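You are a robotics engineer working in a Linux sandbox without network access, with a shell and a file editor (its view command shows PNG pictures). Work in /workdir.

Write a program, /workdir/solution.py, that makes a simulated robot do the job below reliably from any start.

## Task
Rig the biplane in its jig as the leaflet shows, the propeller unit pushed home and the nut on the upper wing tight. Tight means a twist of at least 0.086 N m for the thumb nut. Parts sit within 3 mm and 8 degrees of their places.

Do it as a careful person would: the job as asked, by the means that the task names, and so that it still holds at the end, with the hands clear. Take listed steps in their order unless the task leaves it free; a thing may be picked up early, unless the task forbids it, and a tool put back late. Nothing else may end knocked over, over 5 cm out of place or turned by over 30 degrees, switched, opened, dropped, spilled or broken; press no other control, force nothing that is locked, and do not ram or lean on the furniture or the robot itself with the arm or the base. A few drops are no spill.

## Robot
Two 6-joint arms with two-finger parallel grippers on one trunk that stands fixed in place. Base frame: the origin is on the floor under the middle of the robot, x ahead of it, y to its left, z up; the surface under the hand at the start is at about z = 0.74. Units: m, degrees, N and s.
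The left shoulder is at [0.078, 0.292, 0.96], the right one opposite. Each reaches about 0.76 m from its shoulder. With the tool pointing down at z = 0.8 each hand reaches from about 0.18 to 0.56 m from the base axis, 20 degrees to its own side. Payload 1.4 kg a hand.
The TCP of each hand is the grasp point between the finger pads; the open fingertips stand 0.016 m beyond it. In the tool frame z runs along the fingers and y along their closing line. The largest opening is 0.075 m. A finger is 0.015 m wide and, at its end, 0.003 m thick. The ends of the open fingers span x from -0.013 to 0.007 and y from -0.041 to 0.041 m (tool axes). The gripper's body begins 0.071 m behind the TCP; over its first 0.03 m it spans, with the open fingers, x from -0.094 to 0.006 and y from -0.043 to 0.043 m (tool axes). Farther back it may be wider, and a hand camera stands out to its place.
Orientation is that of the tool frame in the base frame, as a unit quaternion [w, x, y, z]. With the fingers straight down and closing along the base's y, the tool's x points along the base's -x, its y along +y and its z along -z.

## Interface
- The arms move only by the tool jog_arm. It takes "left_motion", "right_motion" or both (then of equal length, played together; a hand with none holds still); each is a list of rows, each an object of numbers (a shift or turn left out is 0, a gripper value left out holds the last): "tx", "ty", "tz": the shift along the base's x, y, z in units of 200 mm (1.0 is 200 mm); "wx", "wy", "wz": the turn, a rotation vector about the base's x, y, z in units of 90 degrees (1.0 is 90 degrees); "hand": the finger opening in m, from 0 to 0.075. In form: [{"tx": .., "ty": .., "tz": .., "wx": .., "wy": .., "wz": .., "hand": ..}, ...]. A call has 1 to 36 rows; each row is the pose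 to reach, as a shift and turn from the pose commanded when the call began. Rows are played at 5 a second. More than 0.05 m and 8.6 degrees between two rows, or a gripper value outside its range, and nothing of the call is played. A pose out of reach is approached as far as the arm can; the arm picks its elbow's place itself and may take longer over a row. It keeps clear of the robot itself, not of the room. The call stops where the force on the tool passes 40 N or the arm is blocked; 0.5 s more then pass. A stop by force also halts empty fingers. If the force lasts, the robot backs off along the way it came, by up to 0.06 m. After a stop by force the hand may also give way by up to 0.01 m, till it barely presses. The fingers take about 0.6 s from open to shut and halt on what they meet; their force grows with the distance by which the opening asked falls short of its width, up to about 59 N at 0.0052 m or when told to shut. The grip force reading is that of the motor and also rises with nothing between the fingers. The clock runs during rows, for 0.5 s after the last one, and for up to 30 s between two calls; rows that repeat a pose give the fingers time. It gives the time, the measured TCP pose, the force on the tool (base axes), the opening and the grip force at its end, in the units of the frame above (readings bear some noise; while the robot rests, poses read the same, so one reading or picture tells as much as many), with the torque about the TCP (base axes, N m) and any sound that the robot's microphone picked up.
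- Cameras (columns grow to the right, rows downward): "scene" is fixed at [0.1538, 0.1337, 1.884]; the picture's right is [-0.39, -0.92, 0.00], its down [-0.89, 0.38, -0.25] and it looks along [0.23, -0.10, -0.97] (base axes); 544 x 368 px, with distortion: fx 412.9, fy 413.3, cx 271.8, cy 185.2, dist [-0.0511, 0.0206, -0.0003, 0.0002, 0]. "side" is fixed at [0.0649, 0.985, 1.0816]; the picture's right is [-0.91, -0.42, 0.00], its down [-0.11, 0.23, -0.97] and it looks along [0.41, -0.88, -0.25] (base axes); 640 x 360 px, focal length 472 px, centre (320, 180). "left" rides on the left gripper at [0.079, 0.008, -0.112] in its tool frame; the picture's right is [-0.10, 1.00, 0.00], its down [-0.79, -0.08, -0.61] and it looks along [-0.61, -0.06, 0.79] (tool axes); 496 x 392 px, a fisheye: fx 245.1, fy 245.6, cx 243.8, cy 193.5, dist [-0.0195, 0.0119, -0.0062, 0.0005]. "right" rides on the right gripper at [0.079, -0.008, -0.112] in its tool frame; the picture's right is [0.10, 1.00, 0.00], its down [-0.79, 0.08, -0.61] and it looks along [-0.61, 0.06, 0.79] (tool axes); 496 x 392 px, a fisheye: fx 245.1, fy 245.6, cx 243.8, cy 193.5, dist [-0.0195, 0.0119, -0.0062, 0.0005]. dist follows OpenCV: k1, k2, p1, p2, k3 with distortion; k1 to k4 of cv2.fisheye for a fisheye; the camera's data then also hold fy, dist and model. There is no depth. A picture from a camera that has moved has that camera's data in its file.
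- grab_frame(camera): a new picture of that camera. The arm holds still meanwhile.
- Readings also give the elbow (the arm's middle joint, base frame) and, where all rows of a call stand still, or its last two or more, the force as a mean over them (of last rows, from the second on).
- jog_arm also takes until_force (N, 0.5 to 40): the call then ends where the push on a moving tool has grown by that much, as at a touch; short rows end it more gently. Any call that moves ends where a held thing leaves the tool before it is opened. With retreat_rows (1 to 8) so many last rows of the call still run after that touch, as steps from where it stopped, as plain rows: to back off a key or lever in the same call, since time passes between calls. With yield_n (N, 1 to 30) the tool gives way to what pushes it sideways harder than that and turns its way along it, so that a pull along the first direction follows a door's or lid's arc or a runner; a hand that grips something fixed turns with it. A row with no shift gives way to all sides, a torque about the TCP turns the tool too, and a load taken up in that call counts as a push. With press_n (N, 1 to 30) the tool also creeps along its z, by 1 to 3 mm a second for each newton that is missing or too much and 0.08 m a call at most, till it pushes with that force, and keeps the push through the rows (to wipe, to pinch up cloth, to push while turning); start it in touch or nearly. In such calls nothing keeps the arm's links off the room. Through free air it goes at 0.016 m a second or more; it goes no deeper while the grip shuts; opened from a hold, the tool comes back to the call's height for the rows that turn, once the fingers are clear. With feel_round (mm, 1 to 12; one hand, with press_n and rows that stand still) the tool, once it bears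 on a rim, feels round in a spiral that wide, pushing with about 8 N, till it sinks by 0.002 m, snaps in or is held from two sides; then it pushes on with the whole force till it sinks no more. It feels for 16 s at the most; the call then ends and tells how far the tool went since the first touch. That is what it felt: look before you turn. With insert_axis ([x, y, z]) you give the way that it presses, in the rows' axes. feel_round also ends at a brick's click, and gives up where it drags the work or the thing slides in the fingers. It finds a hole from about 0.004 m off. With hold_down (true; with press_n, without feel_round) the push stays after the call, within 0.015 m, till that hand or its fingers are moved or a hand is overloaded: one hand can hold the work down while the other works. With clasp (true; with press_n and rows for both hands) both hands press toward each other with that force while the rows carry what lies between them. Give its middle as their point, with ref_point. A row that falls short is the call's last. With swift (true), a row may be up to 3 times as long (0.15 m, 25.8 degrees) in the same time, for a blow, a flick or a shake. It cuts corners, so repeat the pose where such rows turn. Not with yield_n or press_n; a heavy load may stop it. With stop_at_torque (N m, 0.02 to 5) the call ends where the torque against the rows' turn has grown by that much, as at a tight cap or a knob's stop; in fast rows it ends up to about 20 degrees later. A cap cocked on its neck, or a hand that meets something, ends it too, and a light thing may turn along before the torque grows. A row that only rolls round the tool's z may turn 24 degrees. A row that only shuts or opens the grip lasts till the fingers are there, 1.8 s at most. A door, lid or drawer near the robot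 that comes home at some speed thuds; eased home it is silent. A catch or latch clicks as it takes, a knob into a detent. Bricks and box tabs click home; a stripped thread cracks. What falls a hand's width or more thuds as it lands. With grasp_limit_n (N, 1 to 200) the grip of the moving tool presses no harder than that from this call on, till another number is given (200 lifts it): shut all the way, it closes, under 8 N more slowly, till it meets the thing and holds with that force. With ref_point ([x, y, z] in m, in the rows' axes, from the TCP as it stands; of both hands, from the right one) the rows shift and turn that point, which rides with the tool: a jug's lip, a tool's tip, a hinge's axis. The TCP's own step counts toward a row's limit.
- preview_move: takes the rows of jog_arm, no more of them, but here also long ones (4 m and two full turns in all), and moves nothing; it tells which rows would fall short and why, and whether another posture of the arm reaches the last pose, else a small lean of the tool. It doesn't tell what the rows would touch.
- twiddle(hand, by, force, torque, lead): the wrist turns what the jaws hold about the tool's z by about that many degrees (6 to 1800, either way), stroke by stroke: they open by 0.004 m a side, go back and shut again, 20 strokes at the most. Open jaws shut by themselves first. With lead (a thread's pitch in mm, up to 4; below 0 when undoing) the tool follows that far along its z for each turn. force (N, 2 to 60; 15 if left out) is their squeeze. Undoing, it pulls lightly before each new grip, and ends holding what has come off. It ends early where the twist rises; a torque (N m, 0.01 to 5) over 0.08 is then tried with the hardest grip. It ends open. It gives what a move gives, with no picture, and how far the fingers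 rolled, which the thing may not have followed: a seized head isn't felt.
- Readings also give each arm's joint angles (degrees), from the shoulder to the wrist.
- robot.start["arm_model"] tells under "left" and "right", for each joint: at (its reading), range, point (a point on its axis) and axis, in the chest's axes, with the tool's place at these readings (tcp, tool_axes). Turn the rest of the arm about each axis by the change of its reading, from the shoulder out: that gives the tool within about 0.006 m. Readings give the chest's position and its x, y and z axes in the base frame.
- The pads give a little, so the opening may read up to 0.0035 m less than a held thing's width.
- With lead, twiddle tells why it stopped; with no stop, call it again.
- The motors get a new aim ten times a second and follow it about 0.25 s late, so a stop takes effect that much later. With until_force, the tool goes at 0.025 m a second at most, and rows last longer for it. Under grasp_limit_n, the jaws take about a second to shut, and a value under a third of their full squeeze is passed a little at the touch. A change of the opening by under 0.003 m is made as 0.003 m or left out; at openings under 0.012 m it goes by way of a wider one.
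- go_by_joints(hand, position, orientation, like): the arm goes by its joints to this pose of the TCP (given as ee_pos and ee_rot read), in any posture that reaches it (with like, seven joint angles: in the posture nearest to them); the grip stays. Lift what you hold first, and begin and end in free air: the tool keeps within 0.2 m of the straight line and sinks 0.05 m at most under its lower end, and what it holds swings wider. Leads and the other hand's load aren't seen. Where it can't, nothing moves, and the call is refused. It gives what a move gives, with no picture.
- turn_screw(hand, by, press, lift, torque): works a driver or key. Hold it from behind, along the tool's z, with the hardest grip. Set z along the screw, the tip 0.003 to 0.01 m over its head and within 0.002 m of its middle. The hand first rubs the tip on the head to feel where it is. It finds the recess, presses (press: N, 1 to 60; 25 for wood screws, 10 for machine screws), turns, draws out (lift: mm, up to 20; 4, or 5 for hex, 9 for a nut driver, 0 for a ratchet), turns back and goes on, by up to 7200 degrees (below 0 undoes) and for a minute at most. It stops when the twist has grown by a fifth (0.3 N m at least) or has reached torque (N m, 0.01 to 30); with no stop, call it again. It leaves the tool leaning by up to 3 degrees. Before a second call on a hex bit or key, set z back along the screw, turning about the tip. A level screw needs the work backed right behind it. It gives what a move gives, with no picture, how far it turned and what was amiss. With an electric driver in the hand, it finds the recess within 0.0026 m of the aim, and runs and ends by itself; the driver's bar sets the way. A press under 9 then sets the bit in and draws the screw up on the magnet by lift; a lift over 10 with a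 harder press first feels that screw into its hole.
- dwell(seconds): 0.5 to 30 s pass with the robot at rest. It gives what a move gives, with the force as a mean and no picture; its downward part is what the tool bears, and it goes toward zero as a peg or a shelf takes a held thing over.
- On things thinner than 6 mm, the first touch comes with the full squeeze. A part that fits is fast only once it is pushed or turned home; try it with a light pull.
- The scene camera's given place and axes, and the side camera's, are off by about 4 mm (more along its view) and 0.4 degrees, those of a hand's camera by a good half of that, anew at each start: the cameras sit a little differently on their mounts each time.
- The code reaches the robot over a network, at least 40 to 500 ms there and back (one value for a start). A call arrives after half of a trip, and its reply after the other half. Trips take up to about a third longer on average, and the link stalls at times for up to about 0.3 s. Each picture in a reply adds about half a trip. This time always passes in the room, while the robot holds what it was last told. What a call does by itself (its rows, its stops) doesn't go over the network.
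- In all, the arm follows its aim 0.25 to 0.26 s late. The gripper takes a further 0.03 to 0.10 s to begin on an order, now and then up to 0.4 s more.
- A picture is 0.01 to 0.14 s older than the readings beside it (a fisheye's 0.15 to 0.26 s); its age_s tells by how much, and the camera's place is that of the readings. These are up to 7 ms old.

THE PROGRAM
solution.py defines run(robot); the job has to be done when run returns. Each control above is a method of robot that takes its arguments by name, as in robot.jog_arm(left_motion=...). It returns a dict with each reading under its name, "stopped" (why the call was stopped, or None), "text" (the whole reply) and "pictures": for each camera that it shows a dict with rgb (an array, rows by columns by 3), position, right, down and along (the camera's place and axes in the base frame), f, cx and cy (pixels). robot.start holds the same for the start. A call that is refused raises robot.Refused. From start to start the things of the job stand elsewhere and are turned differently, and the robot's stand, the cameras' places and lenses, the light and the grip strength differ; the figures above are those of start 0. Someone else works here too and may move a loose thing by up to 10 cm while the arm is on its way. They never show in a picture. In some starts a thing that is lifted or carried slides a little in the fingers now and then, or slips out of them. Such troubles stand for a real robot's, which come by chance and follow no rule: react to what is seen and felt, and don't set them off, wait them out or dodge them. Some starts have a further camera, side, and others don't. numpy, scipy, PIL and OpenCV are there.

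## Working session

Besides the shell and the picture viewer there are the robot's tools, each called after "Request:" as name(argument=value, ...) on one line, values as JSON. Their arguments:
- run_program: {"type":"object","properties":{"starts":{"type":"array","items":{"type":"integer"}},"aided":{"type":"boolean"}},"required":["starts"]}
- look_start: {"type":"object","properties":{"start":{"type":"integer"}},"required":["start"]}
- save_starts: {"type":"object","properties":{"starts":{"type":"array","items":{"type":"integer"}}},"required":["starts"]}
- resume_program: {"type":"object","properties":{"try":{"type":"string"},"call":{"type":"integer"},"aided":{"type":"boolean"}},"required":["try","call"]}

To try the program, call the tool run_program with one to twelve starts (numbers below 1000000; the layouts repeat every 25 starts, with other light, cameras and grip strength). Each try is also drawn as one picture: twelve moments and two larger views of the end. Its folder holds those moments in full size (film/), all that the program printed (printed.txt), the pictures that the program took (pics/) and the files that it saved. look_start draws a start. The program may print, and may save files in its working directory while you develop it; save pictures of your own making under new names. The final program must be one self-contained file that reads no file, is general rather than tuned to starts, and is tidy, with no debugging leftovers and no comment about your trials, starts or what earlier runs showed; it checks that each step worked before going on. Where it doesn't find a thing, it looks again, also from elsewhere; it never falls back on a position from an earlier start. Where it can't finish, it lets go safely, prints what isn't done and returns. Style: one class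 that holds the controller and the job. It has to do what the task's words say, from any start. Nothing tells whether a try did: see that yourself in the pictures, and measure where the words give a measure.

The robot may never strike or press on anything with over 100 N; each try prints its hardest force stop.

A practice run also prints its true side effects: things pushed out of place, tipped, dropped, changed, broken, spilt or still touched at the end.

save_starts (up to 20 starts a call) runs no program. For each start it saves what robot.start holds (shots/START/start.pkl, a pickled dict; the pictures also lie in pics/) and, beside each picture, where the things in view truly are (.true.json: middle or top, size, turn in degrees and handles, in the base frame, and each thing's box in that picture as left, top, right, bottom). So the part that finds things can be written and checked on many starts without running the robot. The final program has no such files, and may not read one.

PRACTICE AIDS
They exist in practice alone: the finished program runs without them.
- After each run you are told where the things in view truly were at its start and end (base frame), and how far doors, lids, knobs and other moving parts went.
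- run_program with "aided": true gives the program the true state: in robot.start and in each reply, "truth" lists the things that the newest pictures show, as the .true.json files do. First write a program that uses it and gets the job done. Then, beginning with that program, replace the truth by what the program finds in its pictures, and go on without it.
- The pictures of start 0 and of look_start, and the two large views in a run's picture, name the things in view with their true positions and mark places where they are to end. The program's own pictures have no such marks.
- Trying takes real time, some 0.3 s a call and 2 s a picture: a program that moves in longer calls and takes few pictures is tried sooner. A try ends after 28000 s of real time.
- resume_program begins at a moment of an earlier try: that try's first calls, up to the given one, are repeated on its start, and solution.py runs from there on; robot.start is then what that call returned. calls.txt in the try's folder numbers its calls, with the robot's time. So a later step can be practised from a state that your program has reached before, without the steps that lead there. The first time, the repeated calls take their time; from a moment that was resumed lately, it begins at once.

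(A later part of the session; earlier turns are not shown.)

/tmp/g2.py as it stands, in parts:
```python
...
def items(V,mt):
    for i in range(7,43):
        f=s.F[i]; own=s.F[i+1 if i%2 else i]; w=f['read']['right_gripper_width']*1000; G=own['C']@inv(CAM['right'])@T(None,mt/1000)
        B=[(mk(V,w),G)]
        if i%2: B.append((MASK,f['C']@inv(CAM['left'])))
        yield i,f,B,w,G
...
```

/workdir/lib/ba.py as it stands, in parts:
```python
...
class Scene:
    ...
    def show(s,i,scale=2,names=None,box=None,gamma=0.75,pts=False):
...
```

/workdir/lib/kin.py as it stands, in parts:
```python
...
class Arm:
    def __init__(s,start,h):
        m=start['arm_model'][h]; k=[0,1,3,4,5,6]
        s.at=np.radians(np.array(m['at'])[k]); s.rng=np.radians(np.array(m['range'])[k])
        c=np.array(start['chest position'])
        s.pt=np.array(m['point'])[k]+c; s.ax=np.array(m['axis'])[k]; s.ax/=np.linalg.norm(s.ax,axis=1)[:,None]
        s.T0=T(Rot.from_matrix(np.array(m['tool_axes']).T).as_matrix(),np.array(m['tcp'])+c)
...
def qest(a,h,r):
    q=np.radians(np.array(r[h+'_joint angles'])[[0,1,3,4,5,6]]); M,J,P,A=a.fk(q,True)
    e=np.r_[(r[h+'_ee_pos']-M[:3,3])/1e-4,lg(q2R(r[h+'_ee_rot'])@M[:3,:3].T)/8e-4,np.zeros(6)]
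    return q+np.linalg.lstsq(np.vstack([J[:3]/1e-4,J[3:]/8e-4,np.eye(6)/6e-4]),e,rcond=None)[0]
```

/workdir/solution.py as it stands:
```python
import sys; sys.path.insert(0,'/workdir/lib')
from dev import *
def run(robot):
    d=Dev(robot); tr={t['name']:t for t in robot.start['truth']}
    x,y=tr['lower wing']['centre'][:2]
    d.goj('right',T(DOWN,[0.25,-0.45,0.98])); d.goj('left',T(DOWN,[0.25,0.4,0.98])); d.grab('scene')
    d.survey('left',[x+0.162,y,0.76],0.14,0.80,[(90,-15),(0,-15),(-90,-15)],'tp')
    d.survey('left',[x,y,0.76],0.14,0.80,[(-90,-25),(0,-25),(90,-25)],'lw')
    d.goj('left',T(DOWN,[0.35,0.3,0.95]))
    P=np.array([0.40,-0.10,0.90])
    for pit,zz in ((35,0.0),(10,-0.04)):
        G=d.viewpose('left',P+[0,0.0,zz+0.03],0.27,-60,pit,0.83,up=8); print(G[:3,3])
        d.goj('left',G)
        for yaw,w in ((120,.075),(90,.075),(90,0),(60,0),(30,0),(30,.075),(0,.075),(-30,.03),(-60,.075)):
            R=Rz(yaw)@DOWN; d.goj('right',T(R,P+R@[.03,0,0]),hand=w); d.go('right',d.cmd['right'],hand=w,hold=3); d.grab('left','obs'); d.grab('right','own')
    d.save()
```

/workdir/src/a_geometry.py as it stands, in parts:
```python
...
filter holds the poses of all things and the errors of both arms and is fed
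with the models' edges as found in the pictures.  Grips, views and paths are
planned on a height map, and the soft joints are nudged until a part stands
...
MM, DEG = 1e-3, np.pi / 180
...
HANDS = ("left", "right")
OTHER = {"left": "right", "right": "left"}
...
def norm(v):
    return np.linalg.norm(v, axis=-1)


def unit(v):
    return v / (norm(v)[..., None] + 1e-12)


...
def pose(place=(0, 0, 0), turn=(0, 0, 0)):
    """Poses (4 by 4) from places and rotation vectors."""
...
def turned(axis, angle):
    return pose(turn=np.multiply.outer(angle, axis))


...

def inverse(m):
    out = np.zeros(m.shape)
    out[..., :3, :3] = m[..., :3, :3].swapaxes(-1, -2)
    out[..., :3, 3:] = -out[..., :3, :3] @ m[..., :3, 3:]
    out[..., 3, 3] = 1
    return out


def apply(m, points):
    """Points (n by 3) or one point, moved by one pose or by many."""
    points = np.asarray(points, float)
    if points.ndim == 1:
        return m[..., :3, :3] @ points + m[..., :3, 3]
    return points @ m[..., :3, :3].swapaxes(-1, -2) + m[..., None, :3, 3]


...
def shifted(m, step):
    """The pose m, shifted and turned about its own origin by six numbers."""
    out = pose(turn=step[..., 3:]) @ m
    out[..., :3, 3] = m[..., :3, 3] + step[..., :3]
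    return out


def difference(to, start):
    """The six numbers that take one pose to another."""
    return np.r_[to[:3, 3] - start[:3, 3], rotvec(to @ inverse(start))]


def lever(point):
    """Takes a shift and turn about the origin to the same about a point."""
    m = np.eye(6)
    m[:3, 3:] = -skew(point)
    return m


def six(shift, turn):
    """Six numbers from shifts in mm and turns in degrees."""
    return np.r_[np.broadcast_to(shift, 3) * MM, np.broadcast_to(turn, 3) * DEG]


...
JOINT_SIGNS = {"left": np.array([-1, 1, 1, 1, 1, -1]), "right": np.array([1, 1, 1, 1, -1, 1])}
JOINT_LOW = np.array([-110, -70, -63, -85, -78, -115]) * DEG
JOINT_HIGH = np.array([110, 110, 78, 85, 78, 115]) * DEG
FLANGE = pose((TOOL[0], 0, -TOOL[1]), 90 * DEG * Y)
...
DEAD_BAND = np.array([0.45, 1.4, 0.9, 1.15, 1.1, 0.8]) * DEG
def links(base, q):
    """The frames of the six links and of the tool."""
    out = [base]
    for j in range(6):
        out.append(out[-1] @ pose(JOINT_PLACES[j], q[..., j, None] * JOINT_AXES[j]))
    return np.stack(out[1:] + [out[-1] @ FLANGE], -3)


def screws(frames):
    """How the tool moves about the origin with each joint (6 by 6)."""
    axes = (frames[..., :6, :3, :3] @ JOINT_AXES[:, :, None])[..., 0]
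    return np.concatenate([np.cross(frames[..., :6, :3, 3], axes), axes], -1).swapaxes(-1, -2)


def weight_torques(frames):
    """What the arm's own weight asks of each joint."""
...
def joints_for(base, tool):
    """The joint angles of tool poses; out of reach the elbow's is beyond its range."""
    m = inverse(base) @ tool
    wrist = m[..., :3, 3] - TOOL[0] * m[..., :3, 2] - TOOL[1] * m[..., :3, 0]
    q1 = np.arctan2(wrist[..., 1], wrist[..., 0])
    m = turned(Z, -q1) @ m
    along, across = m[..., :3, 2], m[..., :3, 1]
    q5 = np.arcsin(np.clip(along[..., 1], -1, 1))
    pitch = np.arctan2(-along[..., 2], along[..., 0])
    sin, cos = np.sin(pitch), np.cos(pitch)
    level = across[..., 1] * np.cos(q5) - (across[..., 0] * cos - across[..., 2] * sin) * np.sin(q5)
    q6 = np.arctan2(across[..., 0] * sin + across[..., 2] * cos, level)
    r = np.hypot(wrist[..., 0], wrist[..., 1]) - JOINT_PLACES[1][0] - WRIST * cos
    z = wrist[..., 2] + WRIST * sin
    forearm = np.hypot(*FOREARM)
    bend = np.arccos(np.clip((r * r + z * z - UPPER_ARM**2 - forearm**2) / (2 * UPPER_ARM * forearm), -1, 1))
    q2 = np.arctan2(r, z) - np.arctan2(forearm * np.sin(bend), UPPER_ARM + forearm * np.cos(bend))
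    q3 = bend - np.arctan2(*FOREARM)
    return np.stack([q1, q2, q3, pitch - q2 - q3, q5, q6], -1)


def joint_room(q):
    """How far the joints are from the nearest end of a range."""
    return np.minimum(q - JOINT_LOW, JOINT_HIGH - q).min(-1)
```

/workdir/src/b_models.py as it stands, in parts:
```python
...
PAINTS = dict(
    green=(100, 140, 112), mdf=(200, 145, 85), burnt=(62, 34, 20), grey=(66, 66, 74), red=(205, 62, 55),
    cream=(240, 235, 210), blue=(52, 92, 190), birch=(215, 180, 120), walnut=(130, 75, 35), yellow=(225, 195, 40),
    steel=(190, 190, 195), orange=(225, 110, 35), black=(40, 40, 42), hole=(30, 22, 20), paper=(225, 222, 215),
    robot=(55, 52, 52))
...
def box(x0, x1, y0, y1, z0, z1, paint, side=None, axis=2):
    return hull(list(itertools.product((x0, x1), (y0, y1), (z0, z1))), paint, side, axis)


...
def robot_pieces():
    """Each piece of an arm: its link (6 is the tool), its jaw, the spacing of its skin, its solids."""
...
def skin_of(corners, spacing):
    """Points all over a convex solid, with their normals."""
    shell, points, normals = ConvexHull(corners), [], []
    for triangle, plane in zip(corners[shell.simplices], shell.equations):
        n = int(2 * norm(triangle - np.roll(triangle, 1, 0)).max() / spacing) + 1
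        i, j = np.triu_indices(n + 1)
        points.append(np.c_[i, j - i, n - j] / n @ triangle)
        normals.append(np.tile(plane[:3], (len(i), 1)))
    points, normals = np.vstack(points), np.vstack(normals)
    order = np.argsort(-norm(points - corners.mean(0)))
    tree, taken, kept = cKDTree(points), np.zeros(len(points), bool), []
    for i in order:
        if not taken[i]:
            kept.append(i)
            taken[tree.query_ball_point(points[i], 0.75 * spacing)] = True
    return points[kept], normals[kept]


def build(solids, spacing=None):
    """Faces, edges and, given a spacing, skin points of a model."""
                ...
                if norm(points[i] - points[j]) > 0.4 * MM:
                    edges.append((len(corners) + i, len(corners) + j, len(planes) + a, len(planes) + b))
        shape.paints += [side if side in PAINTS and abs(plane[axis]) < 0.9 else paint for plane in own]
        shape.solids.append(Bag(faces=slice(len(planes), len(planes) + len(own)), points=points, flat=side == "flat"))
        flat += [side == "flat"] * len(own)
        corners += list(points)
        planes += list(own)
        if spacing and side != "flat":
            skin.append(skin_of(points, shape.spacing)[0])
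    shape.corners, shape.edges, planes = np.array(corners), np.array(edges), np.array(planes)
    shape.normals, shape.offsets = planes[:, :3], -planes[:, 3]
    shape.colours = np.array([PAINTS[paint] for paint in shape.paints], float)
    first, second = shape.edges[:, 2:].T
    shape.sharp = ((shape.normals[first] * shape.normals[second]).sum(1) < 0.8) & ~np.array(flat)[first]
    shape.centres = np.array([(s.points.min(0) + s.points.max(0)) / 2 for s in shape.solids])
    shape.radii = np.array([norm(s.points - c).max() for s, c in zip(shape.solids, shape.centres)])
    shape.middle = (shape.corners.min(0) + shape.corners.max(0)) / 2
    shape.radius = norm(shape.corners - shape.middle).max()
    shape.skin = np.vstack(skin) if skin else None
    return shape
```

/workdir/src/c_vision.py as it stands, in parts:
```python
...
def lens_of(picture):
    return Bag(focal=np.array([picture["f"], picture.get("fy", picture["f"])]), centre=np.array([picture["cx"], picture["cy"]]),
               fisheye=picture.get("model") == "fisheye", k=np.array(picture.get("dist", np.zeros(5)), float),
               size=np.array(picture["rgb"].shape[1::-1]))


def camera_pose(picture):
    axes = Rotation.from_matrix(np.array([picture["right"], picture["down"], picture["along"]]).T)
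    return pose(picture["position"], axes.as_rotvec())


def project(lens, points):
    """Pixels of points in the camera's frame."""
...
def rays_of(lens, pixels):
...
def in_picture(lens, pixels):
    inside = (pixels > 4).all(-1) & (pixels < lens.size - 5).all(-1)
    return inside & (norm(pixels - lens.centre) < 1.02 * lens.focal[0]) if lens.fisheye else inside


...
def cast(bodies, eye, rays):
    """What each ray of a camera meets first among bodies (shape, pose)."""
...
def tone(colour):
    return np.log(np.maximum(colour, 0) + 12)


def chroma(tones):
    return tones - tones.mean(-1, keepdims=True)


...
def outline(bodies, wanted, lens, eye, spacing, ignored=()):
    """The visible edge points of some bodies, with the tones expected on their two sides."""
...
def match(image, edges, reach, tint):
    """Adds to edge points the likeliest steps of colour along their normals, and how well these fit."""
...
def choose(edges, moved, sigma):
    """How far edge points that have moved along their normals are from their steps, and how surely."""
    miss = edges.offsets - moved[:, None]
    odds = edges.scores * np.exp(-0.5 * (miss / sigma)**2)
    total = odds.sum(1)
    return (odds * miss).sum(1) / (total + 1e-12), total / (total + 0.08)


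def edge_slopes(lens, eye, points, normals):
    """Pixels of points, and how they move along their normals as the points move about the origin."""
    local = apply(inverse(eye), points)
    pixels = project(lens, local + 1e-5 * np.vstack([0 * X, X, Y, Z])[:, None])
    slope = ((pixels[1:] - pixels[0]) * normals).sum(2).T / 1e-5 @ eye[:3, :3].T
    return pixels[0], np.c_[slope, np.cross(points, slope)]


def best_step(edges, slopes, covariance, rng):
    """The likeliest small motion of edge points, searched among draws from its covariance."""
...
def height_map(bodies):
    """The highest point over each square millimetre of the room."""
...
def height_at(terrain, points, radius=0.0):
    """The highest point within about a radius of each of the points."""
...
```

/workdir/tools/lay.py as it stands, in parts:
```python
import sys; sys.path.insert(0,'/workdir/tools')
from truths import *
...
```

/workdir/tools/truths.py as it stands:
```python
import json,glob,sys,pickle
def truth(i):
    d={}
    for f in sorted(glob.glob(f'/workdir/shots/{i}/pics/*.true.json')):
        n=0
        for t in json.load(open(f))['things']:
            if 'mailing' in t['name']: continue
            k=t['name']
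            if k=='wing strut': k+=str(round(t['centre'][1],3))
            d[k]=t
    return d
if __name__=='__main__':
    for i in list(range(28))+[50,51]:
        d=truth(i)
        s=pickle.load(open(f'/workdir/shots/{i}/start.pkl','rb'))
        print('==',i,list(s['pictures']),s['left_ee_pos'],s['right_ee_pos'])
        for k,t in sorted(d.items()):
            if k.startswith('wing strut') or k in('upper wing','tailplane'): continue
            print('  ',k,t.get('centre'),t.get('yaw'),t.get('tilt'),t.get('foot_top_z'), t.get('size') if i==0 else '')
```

```bash
cd /workdir/src && cat > d_kit.py <<'E'
# --------------------------------------------------------------------- kit

# Where the things are laid out, in mm from the jig, and how loosely (mm, degrees).
FIXTURES = dict(
    jig=(jig, (0, 0, 0), 8, 1), bench=(bench, (0, 0, 0), 8, 1), rack=(rack, (-70, 305, 0), 8, 1), stand=(stand, (13, -215, 0), 8, 1),
    tray=(tray, (72, -365, 0), 8, 1), leaflet=(leaflet, (245, -20, 0), 25, 3))
PARTS = {
    "lower wing": Bag(model=lower_wing, paint="red", holder="rack", home=(0, 0, 14.8), ups=[Z, -Z]),
    "fuselage": Bag(model=fuselage, paint="blue", holder=None, ups=[(-0.26, 0, 0.97), (-0.17, 0, 0.98), Z, (0, 0.94, 0.3), (0, -0.94, 0.3)]),
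    "tailplane": Bag(model=tailplane, paint="red", holder="rack", home=(162, 0, 14.8), ups=[Z, -Z]),
    "fin": Bag(model=fin, paint="cream", holder="tray", home=(0, -36, 5), ups=[Y, -Y]),
    "propeller": Bag(model=propeller, paint="orange", holder=None, ups=[Z, -Z]),
    "pylon": Bag(model=pylon, paint="birch", holder=None, ups=[Z, Y, X]),
    "left strut": Bag(model=strut, paint="walnut", holder="tray", home=(0, 36, 5), ups=[Y]),
    "right strut": Bag(model=strut, paint="walnut", holder="tray", home=(0, 0, 5), ups=[Y]),
    "upper wing": Bag(model=upper_wing, paint="cream", holder="rack", home=(82, 0, 14.8), ups=[Z, -Z]),
    "nut": Bag(model=nut, paint="yellow", holder=None, ups=[Z, Y]),
}
TABLE, OPEN = 0.74, 0.075
PARKED = np.array([25, -25, 30, 80, 0, 0]) * DEG
DRIFT = np.array([0.08, 0.08, 0.1, 0.2, 0.2, 0.2]) * DEG


def mismatch(seen, expected):
    """How badly tones seen fit tones expected, allowing for light and shade."""
    miss = seen - expected
    return (norm(chroma(miss)) / (0.13 + 0.22 * norm(chroma(expected))))**2 + (miss.mean(-1) / 0.55)**2


E
cat > e_sense.py <<'E'
class Rigger:
    """The controller of both arms and the job."""

    def __init__(self, robot):
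        self.robot, self.rng = robot, np.random.default_rng(0)
        self.nodes, self.state, self.covariance = {}, np.zeros(0), np.zeros((0, 0))
        self.shapes = {name: build(entry[0]()) for name, entry in FIXTURES.items()}
        self.shapes.update({name: build(part.model(), 5) for name, part in PARTS.items()})
        self.pieces = [Bag(link=link, jaw=jaw, shape=build(solids, spacing)) for link, jaw, spacing, solids in robot_pieces()]
        self.present, self.fitted, self.arms = [], [], {}
        start = robot.start
        self.lenses = {camera: lens_of(start["pictures"][camera]) for camera in HANDS + ("scene",)}
        self.add_node("scene", None, camera_pose(start["pictures"]["scene"]), six((5, 5, 10), 0.5))
        for hand in HANDS:
            shoulder = np.add(start["chest position"], start["arm_model"][hand]["point"][0] * (X + Y))
            self.add_node(hand + " base", None, pose(shoulder), six(12, 1))
            errors = self.add_states(np.r_[np.array([1, 1.5, 1.5, 3, 3, 3, 0.01, 0.05, 0.1, 0.3, 0.4, 0.4]) * DEG, DRIFT])
            self.state[errors][6:12] = np.array([0, 0.05, 0.1, 0.6, 0.7, 0.5]) * DEG
            self.arms[hand] = Bag(base=pose(shoulder), errors=errors, q=None, command=None, width=OPEN, opening=OPEN, load=None,
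                                  bias=np.zeros(6), band=DEAD_BAND.copy())
            mount = inverse(self.read_pose(start, hand)) @ camera_pose(start["pictures"][hand])
            self.add_node(hand, hand + " tool", mount, six(2, 0.3))
        self.note(start)
        for name in self.shapes:
            self.add_node(name, None, pose(), six(1, 1))

    # ---- what is believed

    def add_states(self, sigmas):
        span = slice(len(self.state), len(self.state) + len(sigmas))
        self.state = np.r_[self.state, 0 * sigmas]
        self.covariance = np.pad(self.covariance, (0, len(sigmas)))
        self.covariance[span, span] = np.diag(sigmas**2)
        return span

    def add_node(self, name, parent, anchor, sigmas):
        self.nodes[name] = Bag(parent=parent, anchor=anchor, span=self.add_states(sigmas))

    def put(self, name, place, sigmas, parent=None):
        """Starts anew with the belief that a thing is at a pose, lying still or riding with a parent."""
        node = self.nodes[name]
        node.parent, node.anchor = parent, place if parent is None else inverse(self.where(parent)) @ place
        self.state[node.span], self.covariance[node.span], self.covariance[:, node.span] = 0, 0, 0
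        self.loosen(name, sigmas)
        if name not in self.present:
            self.present.append(name)

    def loosen(self, name, sigmas):
        """Allows for a thing having shifted and turned about its middle."""
        node = self.nodes[name]
        middle = self.shapes[name].middle if name in self.shapes else np.zeros(3)
        root = lever(-node.anchor[:3, :3] @ middle) * sigmas
        self.covariance[node.span, node.span] += root @ root.T

    def forget(self, name):
        if name in self.present:
            self.present.remove(name)

    def flex(self, hand, q):
        """How far the links truly are from the motors' angles."""
        offset, sag, drift = self.state[self.arms[hand].errors].reshape(3, 6)
        return offset + drift + sag * weight_torques(links(np.eye(4), q + offset))

    def frames(self, hand, q=None):
        q = self.arms[hand].q if q is None else q
        return links(self.where(hand + " base"), q + self.flex(hand, q))

    def reach(self, hand, tools):
        """The motors' angles that truly bring the tool to poses."""
        q = joints_for(self.where(hand + " base"), tools)
        return q - self.flex(hand, q - self.state[self.arms[hand].errors][:6])

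    def where(self, name):
        if name.endswith(" tool"):
            return self.frames(name.split()[0])[6]
        node = self.nodes[name]
        own = shifted(node.anchor, self.state[node.span])
        return own if node.parent is None else self.where(node.parent) @ own

    def slopes(self, name):
        """How a thing shifts and turns about the origin with the filter's state."""
        if name is None:
            return np.zeros((6, len(self.state)))
        if name.endswith(" tool"):
            hand = name.split()[0]
            frames, out = self.frames(hand), self.slopes(hand + " base")
            twists = screws(frames)
            out[:, self.arms[hand].errors] = np.hstack([twists, twists * weight_torques(frames), twists])
            return out
        node = self.nodes[name]
        out, axes = self.slopes(node.parent), np.eye(3) if node.parent is None else self.where(node.parent)[:3, :3]
        out[:, node.span] = lever(-self.where(name)[:3, 3]) @ np.kron(np.eye(2), axes)
        return out

    def middle(self, name):
        return apply(self.where(name), self.shapes[name].middle)

    def doubt(self, name, reference="jig", covariance=None):
        """By how much a thing or a tool may be off from where it is believed to be beside another."""
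        point, radius = (self.middle(name), self.shapes[name].radius) if name in self.shapes else (self.where(name)[:3, 3], 0.03)
        slopes = np.r_[1, 1, 1, [0.6 * radius] * 3][:, None] * (lever(point) @ (self.slopes(name) - self.slopes(reference)))
        return np.sqrt(np.trace(slopes @ (self.covariance if covariance is None else covariance) @ slopes.T))

    @staticmethod
    def read_pose(reply, hand):
        return pose(reply[hand + "_ee_pos"], Rotation.from_quat(np.roll(reply[hand + "_ee_rot"], -1)).as_rotvec())

    def note(self, reply):
        """Takes in the readings of a reply."""
        for hand, arm in self.arms.items():
            q = (np.delete(reply[hand + "_joint angles"], 2) - [0, 0, 90, 0, 90, 0]) * JOINT_SIGNS[hand] * DEG
            frames, weights = links(arm.base, q), 1 / six(0.1, 0.05)
            system = np.vstack([weights[:, None] * (lever(frames[6, :3, 3]) @ screws(frames)), np.eye(6) / (0.035 * DEG)])
            misses = np.r_[weights * difference(self.read_pose(reply, hand), frames[6]), np.zeros(6)]
            self.assume(hand, q + np.linalg.lstsq(system, misses, rcond=None)[0])
            arm.width = reply[hand + "_gripper_width"]

    def assume(self, hand, q):
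        """Has the arm at these angles; what was learnt about its last posture fades with the way."""
        arm = self.arms[hand]
        way = 0 if arm.q is None else norm(q - arm.q)
        arm.q, drift = q, slice(arm.errors.stop - 6, arm.errors.stop)
        kept = np.exp(-way / 0.8)
        self.state[drift] *= kept
        self.covariance[drift] *= kept
        self.covariance[:, drift] *= kept
        self.covariance[drift, drift] += np.diag(DRIFT**2) * (1 - kept**2)
        self.loosen(hand + " base", six(0.3, 0) * np.sqrt(way))

    # ---- seeing

    def arm_bodies(self, hand):
        frames, half = self.frames(hand), self.arms[hand].width / 2
        return [(piece.shape, frames[piece.link] @ pose(piece.jaw * half * Y)) for piece in self.pieces]

    def bodies(self):
        """The shapes and poses of all that is known, and which of them have no edges to rely on."""
        bodies = [(self.shapes[name], self.where(name)) for name in self.present] + self.arm_bodies("left") + self.arm_bodies("right")
        return bodies, [i for i in range(len(bodies)) if i >= len(self.present) or self.present[i] == "leaflet"]

    def edges_of(self, camera, names, spacing):
        bodies, vague = self.bodies()
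        wanted = [self.present.index(name) for name in names]
        return outline(bodies, wanted, self.lenses[camera], self.where(camera), spacing, [i for i in vague if i not in wanted])

    def edge_rows(self, camera, edges):
        """The edge points' pixels as now believed, and how they move along their normals with the state."""
        groups = [(edges.body == i, self.present[i]) for i in np.unique(edges.body)]
        points = np.zeros_like(edges.point)
        for k, name in groups:
            points[k] = apply(self.where(name), edges.point[k])
        pixels, slopes = edge_slopes(self.lenses[camera], self.where(camera), points, edges.normal)
        rows, eye = np.zeros((len(points), len(self.state))), self.slopes(camera)
        for k, name in groups:
            rows[k] = slopes[k] @ (self.slopes(name) - eye)
        return pixels, slopes, rows

    def edge_noise(self, camera, edges, sigma=0.5):
        return (sigma**2 + (0.3 * MM * self.lenses[camera].focal[0] / edges.depth)**2) / edges.weight

    def shoot(self, camera):
        image = self.robot.grab_frame(camera=camera)["pictures"][camera]["rgb"].astype(np.float32)
        return Bag(camera=camera, lens=self.lenses[camera], image=image, tint=np.zeros(3), seen={})

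    def render(self, shot, stride, name=None):
        """Pixels on a grid, all over the picture or round one thing, and what they are believed to show."""
        low, high = np.zeros(2), shot.lens.size
        if name:
            corners = project(shot.lens, apply(inverse(self.where(shot.camera)) @ self.where(name), self.shapes[name].corners))
            low, high = np.clip([corners.min(0), corners.max(0) + 1], 0, high)
            stride = max(stride, int(np.sqrt(np.prod(high - low) / 3000)))
        pixels = np.stack(np.meshgrid(*(np.arange(int(a), int(b), stride) for a, b in zip(low, high))), -1)
        bodies, vague = self.bodies()
        hit = cast(bodies, self.where(shot.camera), rays_of(shot.lens, pixels.reshape(-1, 2)))
        hit.pixel, hit.grid, hit.area = pixels.reshape(-1, 2), pixels.shape[:2], stride**2
        hit.vague = np.isin(hit.body, vague) | ~in_picture(shot.lens, hit.pixel)
        hit.seen = tone(shot.image[hit.pixel[:, 1], hit.pixel[:, 0]]) - shot.tint
        return hit

    def balance(self, shot):
        """Finds the picture's brightness and colour cast."""
        hit = self.render(shot, 11)
        usable = (hit.body >= 0) & ~hit.vague
        if usable.sum() > 10:
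            shot.tint = shot.tint + np.median(hit.seen[usable] - tone(hit.colour[usable]), 0)

    def fit(self, shot, names, least=0.3):
        """Fits things' edges to a picture and, if they fit well enough, learns from it.  Gives how well."""
        camera, before, covariance = shot.camera, self.state.copy(), self.covariance
        scale, identity = 1, np.eye(len(before))
        for _ in range(3):
            edges = self.edges_of(camera, names, 9)
            if len(edges.depth) < 6:
                break
            _, slopes, _ = self.edge_rows(camera, edges)
            relative = self.slopes(names[0]) - self.slopes(camera)
            loose = relative @ covariance @ relative.T
            spread = scale * np.sqrt(np.mean(((slopes @ loose) * slopes).sum(1)))
            if spread < 0.8:
                break
            step = best_step(match(shot.image, edges, int(min(3 * spread + 3, 48)), shot.tint), slopes, scale**2 * loose, self.rng)
            self.state = self.state + covariance @ relative.T @ np.linalg.solve(loose + 1e-12 * np.eye(6), step)
            if spread < 4:
                break
            scale *= 0.3
        for reach, sigmas in ((5, (2, 1.4, 1)), (3, (1, 0.7, 0.6))):
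            edges = self.edges_of(camera, names, 5)
            if len(edges.depth) < 6:
                self.state = before
                return None
            match(shot.image, edges, reach, shot.tint)
            for sigma in sigmas:
                pixels, _, rows = self.edge_rows(camera, edges)
                miss, sure = choose(edges, ((pixels - edges.pixel) * edges.normal).sum(1), sigma)
                weighted = rows.T * sure / self.edge_noise(camera, edges, sigma)
                learnt = np.linalg.solve(identity + covariance @ weighted @ rows, covariance)
                self.state = before + learnt @ weighted @ (miss + rows @ (self.state - before))
        counts = np.minimum(edges.contrast / 0.4, 1) * edges.weight
        for i in np.unique(edges.body):
            k = edges.body == i
            shot.seen[self.present[i]] = Bag(count=counts[k].sum(), fit=counts[k] @ sure[k] / (counts[k].sum() + 1e-9))
        quality = counts @ sure / (counts.sum() + 1)
        if quality >= least:
            self.covariance = (learnt + learnt.T) / 2
        else:
            self.state = before
        return quality

    def look(self, camera):
        """Takes a picture and learns from all the things that it shows."""
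        shot = self.shoot(camera)
        self.balance(shot)
        parts = [name for name in self.present if name in PARTS]
        for name in parts:
            self.loosen(name, six(0.04, 0.03))
        doubts = {name: self.doubt(name) for name in self.present if name != "jig"}
        steady = ["jig"] + [name for name in doubts if doubts[name] < 1.5 * MM and self.nodes[name].parent is None and name != "leaflet"]
        shot.quality = self.fit(shot, steady)
        self.balance(shot)
        for name in sorted(doubts, key=lambda name: name in PARTS):
            if name not in steady:
                self.fit(shot, [name], 0.4)
        return shot

    def evidence(self, shot, name):
        """For each of a part's paints, how much better each pixel fits it than what lies behind; and that scene."""
        self.forget(name)
        behind = self.render(shot, 2)
        expected = tone(behind.colour).reshape(behind.grid + (3,))
        seen = tone(cv2.blur(shot.image, (2, 2), anchor=(0, 0))[::2, ::2]) - shot.tint
        usual = np.nan_to_num([mismatch(seen, np.roll(expected, (i, j), (0, 1))) for i, j in ((0, 0), (1, 0), (-1, 0), (0, 1), (0, -1))], nan=3).min(0)
        usable = ~behind.vague.reshape(behind.grid)
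        return {paint: np.clip(np.minimum(usual, 6) - np.minimum(mismatch(seen, tone(0.9 * np.array(PAINTS[paint]))), 6), -4, 4) * usable
                for paint in set(self.shapes[name].paints)}, behind

    def search(self, shot, name, near=None):
        """Looks for a loose part in a picture, anywhere on the bench or near a point.  Gives whether it was found."""
        shape, part, eye = self.shapes[name], PARTS[name], self.where(shot.camera)
        evidence, behind = self.evidence(shot, name)
        spots = apply(eye, rays_of(shot.lens, behind.pixel + 0.5) * behind.depth[:, None])
        odds = np.maximum(cv2.blur(evidence[part.paint], (2, 2)).ravel() - 0.8, 0)**2
        odds *= (norm(np.maximum(np.abs(spots - self.middle("bench")) - np.ptp(self.shapes["bench"].corners, axis=0) / 2, 0)) < 0.12)
        if near is not None:
            odds *= norm(spots - near) < shape.radius + 0.06
        if odds.sum() < 4:
            return False
        terrain, some = self.terrain(), self.rng.permutation(len(shape.skin))[:120]
        points, paints = shape.skin[some], shape.skin_paints[some]

        def rest(places):
            world = apply(places, points)
            places[:, 2, 3] += np.maximum(height_at(terrain, world), TABLE).__sub__(world[..., 2]).max(1)
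            return places

        def merit(places):
            pixels = np.rint(project(shot.lens, apply(inverse(eye) @ places, points)) / 2 - 0.25).astype(int)
            u, v = np.clip(pixels, 0, np.array(behind.grid[::-1]) - 1).transpose(2, 0, 1)
            return sum(evidence[paint][v[:, paints == paint], u[:, paints == paint]].sum(1) for paint in set(paints))

        choices = []
        for up in part.ups:
            n = 2500
            places = turned(Z, self.rng.uniform(0, 2 * np.pi, n)) @ upright(up)
            spot, anchor = spots[self.rng.choice(len(odds), n, p=odds / odds.sum())], self.rng.choice(points[paints == part.paint], n)
            ray = eye[:3, 3] - spot
            for _ in range(2):
                held = (places @ np.c_[anchor, np.ones(n)][..., None])[:, :3, 0]
                lift = np.clip(held[:, 2] - spot[:, 2], 0, 0.08) / ray[:, 2]
                places[:, :3, 3] += spot + lift[:, None] * ray - held
                places = rest(places)
            for size in (1, 0.6, 0.35, 0.2):
                elite = places[np.argsort(-merit(places))[:30]]
                steps = self.rng.normal(size=(360, 6)) * six((5, 5, 0), (5, 5, 12)) * size
                centred = shifted(np.repeat(elite, 12, 0) @ pose(shape.middle), steps) @ pose(-shape.middle)
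                places = np.concatenate([elite, rest(centred)])
            choices.append(self.try_pose(shot, name, places[merit(places).argmax()], evidence))
        best = max(choices, key=lambda choice: choice.merit)
        self.forget(name)
        if best.merit > 0:
            self.put(name, best.place, six(1, 2))
            self.covariance[self.nodes[name].span, self.nodes[name].span] += best.covariance
        return best.merit > 0

    def try_pose(self, shot, name, place, evidence):
        """Fits a part from a guessed pose, leaving the beliefs about all else as they are, and rates it."""
        span, coarse = self.nodes[name].span, max(1, norm(place[:3, 3] - self.where(shot.camera)[:3, 3]) / 0.5)
        self.put(name, place, six((3 * coarse, 3 * coarse, 1.5), (4, 4, 6)))
        state, covariance = self.state.copy(), self.covariance.copy()
        quality = self.fit(shot, [name], 0) or 0
        hit = self.render(shot, 1, name)
        own = (hit.body == self.present.index(name)) & in_picture(shot.lens, hit.pixel)
        paints, (u, v) = np.array(self.shapes[name].paints)[hit.face[own]], hit.pixel[own].T // 2
        total = sum(evidence[paint][v[paints == paint], u[paints == paint]].sum() for paint in set(paints))
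        choice = Bag(place=self.where(name), covariance=self.covariance[span, span], merit=(total - 0.4 * own.sum()) * hit.area * quality)
        self.state, self.covariance = state, covariance
        return choice

E
cat > f_move.py <<'E'
    # ---- moving

    def terrain(self, *without, extra=()):
        """The height map of the room, the fixtures and the parts that lie still."""
        room = [box(-100, 135, -480, 480, 0, 905, "grey"), box(-100, 1020, -920, 920, 0, 600, "grey")]
        bodies = [(build(room), pose())]
        if "bench" in self.present:
            (x0, y0, _), (x1, _, _) = self.shapes["bench"].corners.min(0) / MM, self.shapes["bench"].corners.max(0) / MM
            beyond = [box(x1 + 20, x1 + 300, -900, 900, 0, 900, "grey"), box(x0 - 100, x1, y0 - 600, y0 - 25, 0, 30, "grey"),
                      box(x1 - 190, x1, y0 - 600, y0 - 50, 0, 300, "grey")]
            bodies.append((build(beyond), self.where("bench")))
        bodies += [(self.shapes[name], self.where(name)) for name in self.present if name not in without and self.nodes[name].parent is None]
        return height_map(bodies + list(extra))

    def skins(self, hand, frames, width, load=True):
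        """The skin points of an arm at many postures, piece by piece, the coarsest first, with their spacing."""
        for piece in sorted(self.pieces, key=lambda piece: -piece.shape.spacing):
            yield piece, frames[..., piece.link, :, :] @ pose(np.multiply.outer(piece.jaw * width / 2, Y))
        name = self.arms[hand].load
        if name and load:
            yield Bag(link=6, jaw=0, shape=self.shapes[name]), frames[..., 6, :, :] @ inverse(self.where(hand + " tool")) @ self.where(name)

    def fits(self, hand, q, terrain, margin, width=None, load=True, floor=None):
        """Which postures keep a margin from the terrain to the sides and, unless given a floor margin, below."""
        width = max(self.arms[hand].width, self.arms[hand].opening) if width is None else width
        good = joint_room(q) > 0
        index = np.flatnonzero(good)
        frames, alive = self.frames(hand, q[index]), np.ones(len(index), bool)
        for piece, places in self.skins(hand, frames, np.broadcast_to(width, len(q))[index], load):
            if piece.link > 1 and alive.any():
                spacing, points = piece.shape.spacing, apply(places[alive], piece.shape.skin)
                below = (margin if floor is None else floor) + 0.25 * max(spacing - 5 * MM, 0)
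                alive[alive] = (points[..., 2] - height_at(terrain, points, margin + 0.45 * spacing)).min(1) > below
        good[index] = alive
        return good

    def apart(self, hand, q, gap=0.025, other_q=None):
        """Which postures keep a gap from the other arm."""
        other, good = OTHER[hand], np.ones(len(q), bool)
        tree = cKDTree(np.vstack([apply(place, piece.shape.skin) for piece, place in self.skins(other, self.frames(other, other_q), np.array(OPEN))]))
        for piece, places in self.skins(hand, self.frames(hand, q), np.full(len(q), self.arms[hand].opening)):
            shape, need = piece.shape, gap + 0.3 * piece.shape.spacing
            close = np.flatnonzero(good & (tree.query(apply(places, shape.middle))[0] < shape.radius + need))
            if len(close):
                points = apply(places[close], shape.skin[::max(1, int((0.012 / shape.spacing)**2))])
                good[close] = tree.query(points, distance_upper_bound=need)[0].min(1) >= need
        return good

    def send(self, hand, targets, opening=None, **options):
        """Plays commanded joint angles as rows.  Gives whether all were played."""
        arm, tools = self.arms[hand], []
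        arm.opening = arm.opening if opening is None else opening
        for target in targets:
            ends = links(arm.base, np.array([tools[-1] if tools else arm.command, target]))[:, 6]
            step = difference(*ends)
            count = int(max(norm(step[:3]) / 0.046, norm(step[3:]) / (8 * DEG))) + 1
            tools += list(np.linspace(tools[-1] if tools else arm.command, target, count + 1)[1:])
        for first in range(0, len(tools), 36):
            batch = np.array(tools[first:first + 36])
            origin, rows = links(arm.base, arm.command)[6], []
            for tool in links(arm.base, batch)[:, 6]:
                row = difference(tool, origin) / six(200, 90)
                rows.append(dict(zip(("tx", "ty", "tz", "wx", "wy", "wz"), map(float, row)), hand=float(arm.opening)))
            reply = self.robot.jog_arm(**{hand + "_motion": rows}, **options)
            self.note(reply)
            arm.command = batch[-1]
            if reply["stopped"] or "out of reach" in reply["text"]:
                self.resume(hand, arm.q)
                return False
        return True

    def resume(self, hand, q):
        """Goes to a posture by an absolute order, so that the commanded pose is known again."""
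        arm = self.arms[hand]
        tool = links(arm.base, q)[6]
        like = np.insert(q / DEG * JOINT_SIGNS[hand] + [0, 0, 90, 0, 90, 0], 2, 0)
        turn = np.roll(Rotation.from_matrix(tool[:3, :3]).as_quat(), 1)
        try:
            self.note(self.robot.go_by_joints(hand=hand, position=tool[:3, 3].tolist(), orientation=turn.tolist(), like=like.tolist()))
            arm.command = q
        except self.robot.Refused:
            arm.command = arm.q

    def glide(self, hand, path, pace=1.0, opening=None):
        """Goes through postures, leading each joint by its friction, and comes to rest without a push left."""
        arm, rows = self.arms[hand], []
        path = np.vstack([arm.q, path])
        tools = links(arm.base, path)[:, 6]
        lengths = [max(norm(step[:3]) / 0.036, norm(step[3:]) / (6 * DEG), np.abs(b - a).max() / (6 * DEG))
                   for step, a, b in zip(map(difference, tools[1:], tools[:-1]), path[:-1], path[1:])]
        marks = np.r_[0, np.cumsum(lengths) + 1e-9 * np.arange(1, len(path))]
        count = int(1.35 * marks[-1] / pace) + 2
        times = np.linspace(0, 1, count + 1)
        times = marks[-1] * (times - 0.3 * np.sin(2 * np.pi * times) / np.pi)
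        goals = np.stack([np.interp(times, marks, joint) for joint in path.T], 1)
        ahead = np.clip(np.diff(goals, axis=0) / np.diff(times)[:, None] * min(marks[-1], 1) / (0.3 * DEG), -1, 1)
        rows = goals[1:] + arm.bias + ahead * arm.band
        done = self.send(hand, list(rows) + [rows[-1]] * 2 + [path[-1] + arm.bias], opening)
        if done:
            self.learn_friction(hand, path[-1], ahead[-1] * (np.abs(path[-1] - path[-2]) > 1 * DEG))
        return done

    def learn_friction(self, hand, goal, ways):
        """Corrects the leads by how far the joints that ran these ways fell short of a goal."""
        arm = self.arms[hand]
        short = np.clip(goal - arm.q, -1 * DEG, 1 * DEG) * (np.abs(ways) > 0.99)
        arm.bias = arm.bias + 0.2 * short
        arm.band = np.clip(arm.band + 0.2 * short * ways, 0.5 * DEAD_BAND, 2 * DEAD_BAND)

    def route_is_free(self, hand, path, terrain, margin):
        """Whether a path of postures is free, with a margin that narrows toward its two ends."""
        q = np.vstack([np.linspace(a, b, int(np.abs(b - a).max() / (1.2 * DEG)) + 2) for a, b in zip(path[:-1], path[1:])])
        tips = self.frames(hand, q)[:, 6, :3, 3]
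        ends = np.minimum(norm(tips - tips[0]), norm(tips - tips[-1]))
        near, far = q[(ends > 0.008) & (ends <= 0.05)], q[ends > 0.05]
        return (self.fits(hand, far, terrain, margin).all() and self.fits(hand, near, terrain, 0.002).all()
                and self.apart(hand, q[ends > 0.008][::2], 0.018).all())

    def travel(self, hand, goal, terrain=None):
        """Goes to a posture by a free way.  Gives whether it got there."""
        terrain = terrain or self.terrain()
        start, margin = self.arms[hand].q, 0.012 + min(2 * self.doubt(hand + " tool"), 0.03)
        back, home = np.array([0, -1, 0.2, 0.8, 0, 0]), PARKED * [np.sign(self.arms[hand].base[1, 3]), 1, 1, 1, 1, 1]
        for attempt in range(90):
            vias = []
            if attempt:
                wild = min(attempt / 30, 1.5) * (attempt > 4)
                for end in (start, goal):
                    via = end + back * DEG * (5 * attempt if attempt <= 4 else self.rng.uniform(4, 30)) + self.rng.normal(size=6) * 8 * DEG * wild
                    vias.append(np.clip(via, JOINT_LOW + 0.02, JOINT_HIGH - 0.02))
                if attempt > 20 and attempt % 2:
                    vias.insert(1, np.r_[np.mean(vias, 0)[0], home[1:4], np.mean(vias, 0)[4:]] + self.rng.normal(size=6) * 8 * DEG)
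            if self.route_is_free(hand, [start] + vias + [goal], terrain, margin):
                return self.glide(hand, vias + [goal])
        return False

    def park(self, hand):
        home = PARKED * [np.sign(self.arms[hand].base[1, 3]), 1, 1, 1, 1, 1]
        return norm(self.arms[hand].q - home) < 0.1 or self.travel(hand, home)

    def viewpoints(self, hand, target, names, reference="jig", distances=(0.13, 0.22)):
        """Free postures for a hand's camera to look at a point, those first that would tell most about some things."""
        n, arm, terrain = 2500, self.arms[hand], self.terrain()
        offset = target - arm.base[:3, 3]
        turns = (turned(Z, np.arctan2(offset[1], offset[0])) @ turned(Y, self.rng.uniform(10, 120, n) * DEG)
                 @ turned(Z, self.rng.uniform(-70, 70, n) * DEG) @ turned(X, self.rng.uniform(-115, 115, n) * DEG) @ FLANGE)
        rays = unit(np.c_[self.rng.uniform(-0.45, 0.45, n), self.rng.uniform(-0.65, -0.15, n), np.ones(n)])
        local = apply(self.nodes[hand].anchor, rays * self.rng.uniform(*distances, n)[:, None])
        turns[:, :3, 3] = target - (turns[:, :3, :3] @ local[..., None])[..., 0]
        q = self.reach(hand, turns)
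        q = q[joint_room(q) > 4 * DEG][:900]
        q = q[self.fits(hand, q, terrain, 0.014 + min(2 * self.doubt(hand + " tool"), 0.03))][:150]
        q = q[self.apart(hand, q, 0.04)][:30]
        nearby = [name for name in self.present if name in names + [reference]
                  or name not in ("bench", "leaflet") and norm(self.middle(name) - target) < 0.2]
        here, state, covariance, costs = arm.q, self.state, self.covariance, []
        for posture in q:
            self.state, self.covariance, arm.q = state.copy(), covariance.copy(), here
            self.assume(hand, posture)
            learnt = self.forecast(hand, nearby)
            costs.append(sum(self.doubt(name, reference, learnt) for name in names) * (1 + 0.04 * norm(posture - here)))
        self.state, self.covariance, arm.q = state, covariance, here
        return q[np.argsort(costs)]

    def forecast(self, camera, names):
        """The covariance that a picture of these things would leave."""
        edges = self.edges_of(camera, names, 10)
        if not len(edges.depth):
            return self.covariance
        rows = self.edge_rows(camera, edges)[2]
        weighted = rows.T * np.minimum(edges.contrast / 0.5, 1)**2 / self.edge_noise(camera, edges)
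        return np.linalg.solve(np.eye(len(self.state)) + self.covariance @ weighted @ rows, self.covariance)

    def view(self, hand, target, names, **options):
        """Brings a hand's camera to a good place for a look at a point.  Gives whether it got there."""
        return any(self.travel(hand, q) for q in self.viewpoints(hand, target, names, **options)[:4])

E
cat > g_job.py <<'E'
    # ---- taking stock

    def lay_out(self, origin):
        """Expects the fixtures and the parts in their holders as they belong round a jig at this pose."""
        for name, (_, place, shift, turn) in FIXTURES.items():
            self.put(name, origin @ pose(np.array(place) * MM), six((shift, shift, 0.1), (0.02, 0.02, turn)))
        for name, part in PARTS.items():
            if part.holder:
                self.put(name, self.where(part.holder) @ pose(np.array(part.home) * MM), six((5, 5, 0.3), (1, 1, 2)))

    def find_bench(self):
        """Finds the bench and its fixtures in the scene camera's picture."""
        shot, cell = self.shoot("scene"), 0.004
        floor = np.stack(np.meshgrid(np.arange(0, 1.1, cell), np.arange(-1, 1, cell), [TABLE], indexing="ij"), -1)[:, :, 0]
        pixels = project(shot.lens, apply(inverse(self.where("scene")), floor)).astype(np.float32)
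        above = chroma(tone(cv2.remap(shot.image, pixels, None, cv2.INTER_LINEAR, borderMode=cv2.BORDER_REPLICATE))).astype(np.float32)
        patch = np.stack(np.meshgrid(np.arange(-0.2, 0.2, cell), np.arange(-0.52, 0.54, cell), [0], indexing="ij"), -1)[:, :, 0]
        eye, results = pose((0, 0, 9)), []
        for turn in np.arange(-20, 21, 2) * DEG:
            self.lay_out(turned(Z, turn))
            hit = cast(self.bodies()[0][:len(self.present)], pose((0, 0, 6)), unit(patch.reshape(-1, 3) - 6 * Z))
            colours = np.where(np.isnan(hit.colour), PAINTS["birch"], hit.colour).reshape(patch.shape)
            _, merit, _, (j, i) = cv2.minMaxLoc(cv2.matchTemplate(above, chroma(tone(colours)).astype(np.float32), cv2.TM_CCOEFF_NORMED))
            results.append((merit, turn, floor[i, j] - patch[0, 0]))
        _, turn, place = max(results, key=lambda result: result[0])
        self.lay_out(pose(place, turn * Z))
        self.balance(shot)
        for name in self.present:
            self.fit(shot, [name], 0.3)
        self.balance(shot)
        gauge = self.slopes("jig")[[0, 1, 5]]
        gain = self.covariance @ gauge.T @ np.linalg.inv(gauge @ self.covariance @ gauge.T)
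        self.covariance = self.covariance - 0.9999 * gain @ gauge @ self.covariance
        return shot

    def take_stock(self):
        """Finds all things and learns the arms' errors from a few views of the fixtures."""
        for hand in HANDS:
            self.resume(hand, PARKED * [np.sign(self.arms[hand].base[1, 3]), 1, 1, 1, 1, 1])
        shot = self.find_bench()
        for name, part in PARTS.items():
            if not part.holder:
                self.search(shot, name)
        for hand in HANDS:
            self.look(hand)
        for hand, fixtures in (("left", ("jig", "rack", "jig", "rack")), ("right", ("jig", "tray", "stand", "tray"))):
            for name, far in zip(fixtures, (0.32, 0.28, 0.24, 0.22)):
                if self.view(hand, self.middle(name), [name, hand + " tool"], distances=(far, far + 0.06)):
                    self.look(hand)
            self.park(hand)

    def work(self):
        self.take_stock()


def run(robot):
    Rigger(robot).work()
E
python3 - <<'E'
s=open('b_models.py').read()
s=s.replace('''    """Points all over a convex solid, with their normals."""
    shell, points, normals = ConvexHull(corners), [], []
    for triangle, plane in zip(corners[shell.simplices], shell.equations):''','''    """Points all over a convex solid."""
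    points = []
    for triangle in corners[ConvexHull(corners).simplices]:''').replace('''        normals.append(np.tile(plane[:3], (len(i), 1)))
    points, normals = np.vstack(points), np.vstack(normals)''','''    points = np.vstack(points)''').replace("return points[kept], normals[kept]","return points[kept]")
s=s.replace("skin.append(skin_of(points, shape.spacing)[0])","skin += [(point, paint) for point in skin_of(points, shape.spacing)]")
s=s.replace("    shape.skin = np.vstack(skin) if skin else None\n","    shape.skin, shape.skin_paints = np.array([point for point, _ in skin]), np.array([paint for _, paint in skin])\n")
open('b_models.py','w').write(s)
s=open('a_geometry.py').read()
s=s.replace('''def inverse(m):''','''def upright(up):
    """The shortest turn that points a direction upward."""
    axis = np.cross(unit(np.array(up, float)), Z)
    return turned(unit(axis) if norm(axis) > 1e-6 else X, np.arctan2(norm(axis), unit(np.array(up, float))[2]))


def inverse(m):''')
open('a_geometry.py','w').write(s)
s=open('e_sense.py').read()
s=s.replace("np.maximum(height_at(terrain, world), TABLE).__sub__(world[..., 2]).max(1)","(np.maximum(height_at(terrain, world), TABLE) - world[..., 2]).max(1)")
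open('e_sense.py','w').write(s)
E
cd /workdir && cat > build.py <<'E'
import glob,sys
src=''.join(open(f).read() for f in sorted(glob.glob('/workdir/src/[a-x]_*.py')))
open('/workdir/lib/core.py','w').write(src)
if len(sys.argv)>1 and sys.argv[1]=='final': open('/workdir/solution.py','w').write(src)
else: open('/workdir/solution.py','w').write(src+open('/workdir/src/z_dev.py').read()+(open(sys.argv[1]).read() if len(sys.argv)>1 else ''))
E
cat > lib/dbg.py <<'E'
import sys,pickle,time,glob; sys.path.insert(0,'/workdir/lib'); sys.path.insert(0,'/workdir/tools')
from core import *
np.set_printoptions(precision=2,suppress=True,linewidth=170)
def tile(ims,cols):
    H=max(i.shape[0] for i in ims); W=max(i.shape[1] for i in ims)
    ims=[cv2.copyMakeBorder(i,0,H-i.shape[0]+2,0,W-i.shape[1]+2,0) for i in ims]
    while len(ims)%cols: ims.append(np.zeros_like(ims[0]))
    return np.vstack([np.hstack(ims[r:r+cols]) for r in range(0,len(ims),cols)])
def draw(r,shot,scale=1.5,box=None,names=None,gamma=.8,text='',dots=True):
    im=shot.image[...,::-1]; x0,y0,x1,y1=box or (0,0,im.shape[1],im.shape[0])
    im=cv2.copyMakeBorder(im,400,400,400,400,0)[y0+400:y1+400,x0+400:x1+400]
    im=np.clip((np.maximum(im,0)/max(np.percentile(im,99.5),1))**gamma*255,0,255).astype(np.uint8); im=cv2.resize(im,None,fx=scale,fy=scale,interpolation=cv2.INTER_CUBIC)
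    if dots:
        e=r.edges_of(shot.camera,names or r.present,max(1,5/scale))
        for u in (e.pixel-[x0,y0]+.5)*scale-.5:
            if 1<=u[0]<im.shape[1]-1 and 0<=u[1]<im.shape[0]-1: im[int(round(u[1])),int(round(u[0]))]=(255,255,0); im[int(round(u[1])),int(round(u[0]))-1]=(90,0,90)
    if shot.camera in HANDS: im=im[::-1,::-1].copy()
    cv2.putText(im,text,(3,14),0,0.5,(255,0,255),1); return im
def around(r,shot,point,half=.04,size=400,**kw):
    P=apply(inverse(r.where(shot.camera)),point); u=np.clip(np.round(project(shot.lens,P)).astype(int),-100,650); h=int(np.clip(half/norm(P)*shot.lens.focal[0],8,240))
    return draw(r,shot,size/(2*h),(u[0]-h,u[1]-h,u[0]+h,u[1]+h),**kw)
class Still:
    def __init__(s,i): s.start=pickle.load(open(f'/workdir/shots/{i}/start.pkl','rb'))
    def grab_frame(s,camera): return s.start
def ypr(m):
    return Rotation.from_matrix(m[:3,:3]).as_euler('ZYX',degrees=True)
E
echo "" > src/z_dev.py; python3 build.py; cat > /tmp/t1.py <<'E'
import sys; sys.path.insert(0,'/workdir/lib')
from dbg import *
from truths import truth
ims=[]
for i in map(int,sys.argv[1:]):
    t=time.time(); r=Rigger(Still(i)); t1=time.time(); shot=r.find_bench(); t2=time.time(); tr=truth(i); f=tr['tail fin']['centre']; J=np.array([f[0]-.077,f[1]+.401,.74])
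    o='%d jig %s %.1f'%(i,(r.where('jig')[:3,3]-J)*1000,ypr(r.where('jig'))[0])
    for n,k in(('fuselage','fuselage'),('propeller','propeller unit'),('pylon','wing pylon'),('nut','thumb nut')):
        ok=r.search(shot,n)
        o+=' | '+n[:3]+(' %s y%.0f t%.0f/%.0f'%((np.round((r.middle(n)-r.where('jig')[:3,3]+J-tr[k]['centre'])*1000)).astype(int),(ypr(r.where(n))[0]-tr[k]['yaw']-90+180)%360-180,np.degrees(np.arccos(r.where(n)[2,2])),tr[k]['tilt']) if ok else ' none')
    print(o,'%.1f %.1f %.1f'%(t1-t,t2-t1,time.time()-t2),shot.tint); ims.append(around(r,shot,J+[.05,0,0],.5,600))
cv2.imwrite('/workdir/v/a.png',tile(ims[:6],3))
E
python3 /tmp/t1.py 0 1 2 3 4 5
```

```text
0 jig [10.18 -2.74  0.  ] -0.0 | fus [-6  2 20] y5 t4/10 | pro [-1  1  2] y1 t169/0 | pyl [0 0 0] y-177 t1/0 | nut none 0.4 0.9 1.4 [ 0.04 -0.06 -0.04]
1 jig [ 8.22 -2.86 -0.  ] -0.0 | fus [0 1 5] y-1 t9/9 | pro [ 1 -1  1] y1 t170/0 | pyl [1 0 3] y-9 t10/0 | nut none 0.4 0.8 1.4 [0.1  0.08 0.18]
2 jig [ 3.17 -6.24  0.  ] -0.2 | fus [-4  3 10] y-5 t8/13 | pro [-1  0  0] y3 t7/0 | pyl [-1 -2  1] y30 t80/0 | nut none 0.4 0.8 1.3 [-0.01 -0.1  -0.08]
3 jig [ 2.26  1.05 -0.  ] -0.0 | fus [-2  1  1] y2 t20/13 | pro [-1 -1  3] y0 t172/0 | pyl [-2 -3  8] y-29 t83/0 | nut none 0.4 0.9 1.5 [ 0.05 -0.05 -0.03]
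4 jig [  7.99 -15.73   0.  ] -1.9 | fus [-1 -2 22] y-1 t10/9 | pro [-11   1   1] y-1 t5/0 | pyl [-13  -1   8] y-71 t12/90 | nut none 0.4 0.9 1.5 [-0.  -0.1 -0.1]
5 jig [8.52 5.17 0.  ] 0.0 | fus [-1  1  1] y-1 t16/14 | pro [1 0 2] y0 t12/0 | pyl [0 0 7] y70 t87/0 | nut none 0.4 0.9 1.5 [ 0.07 -0.09 -0.08]
```

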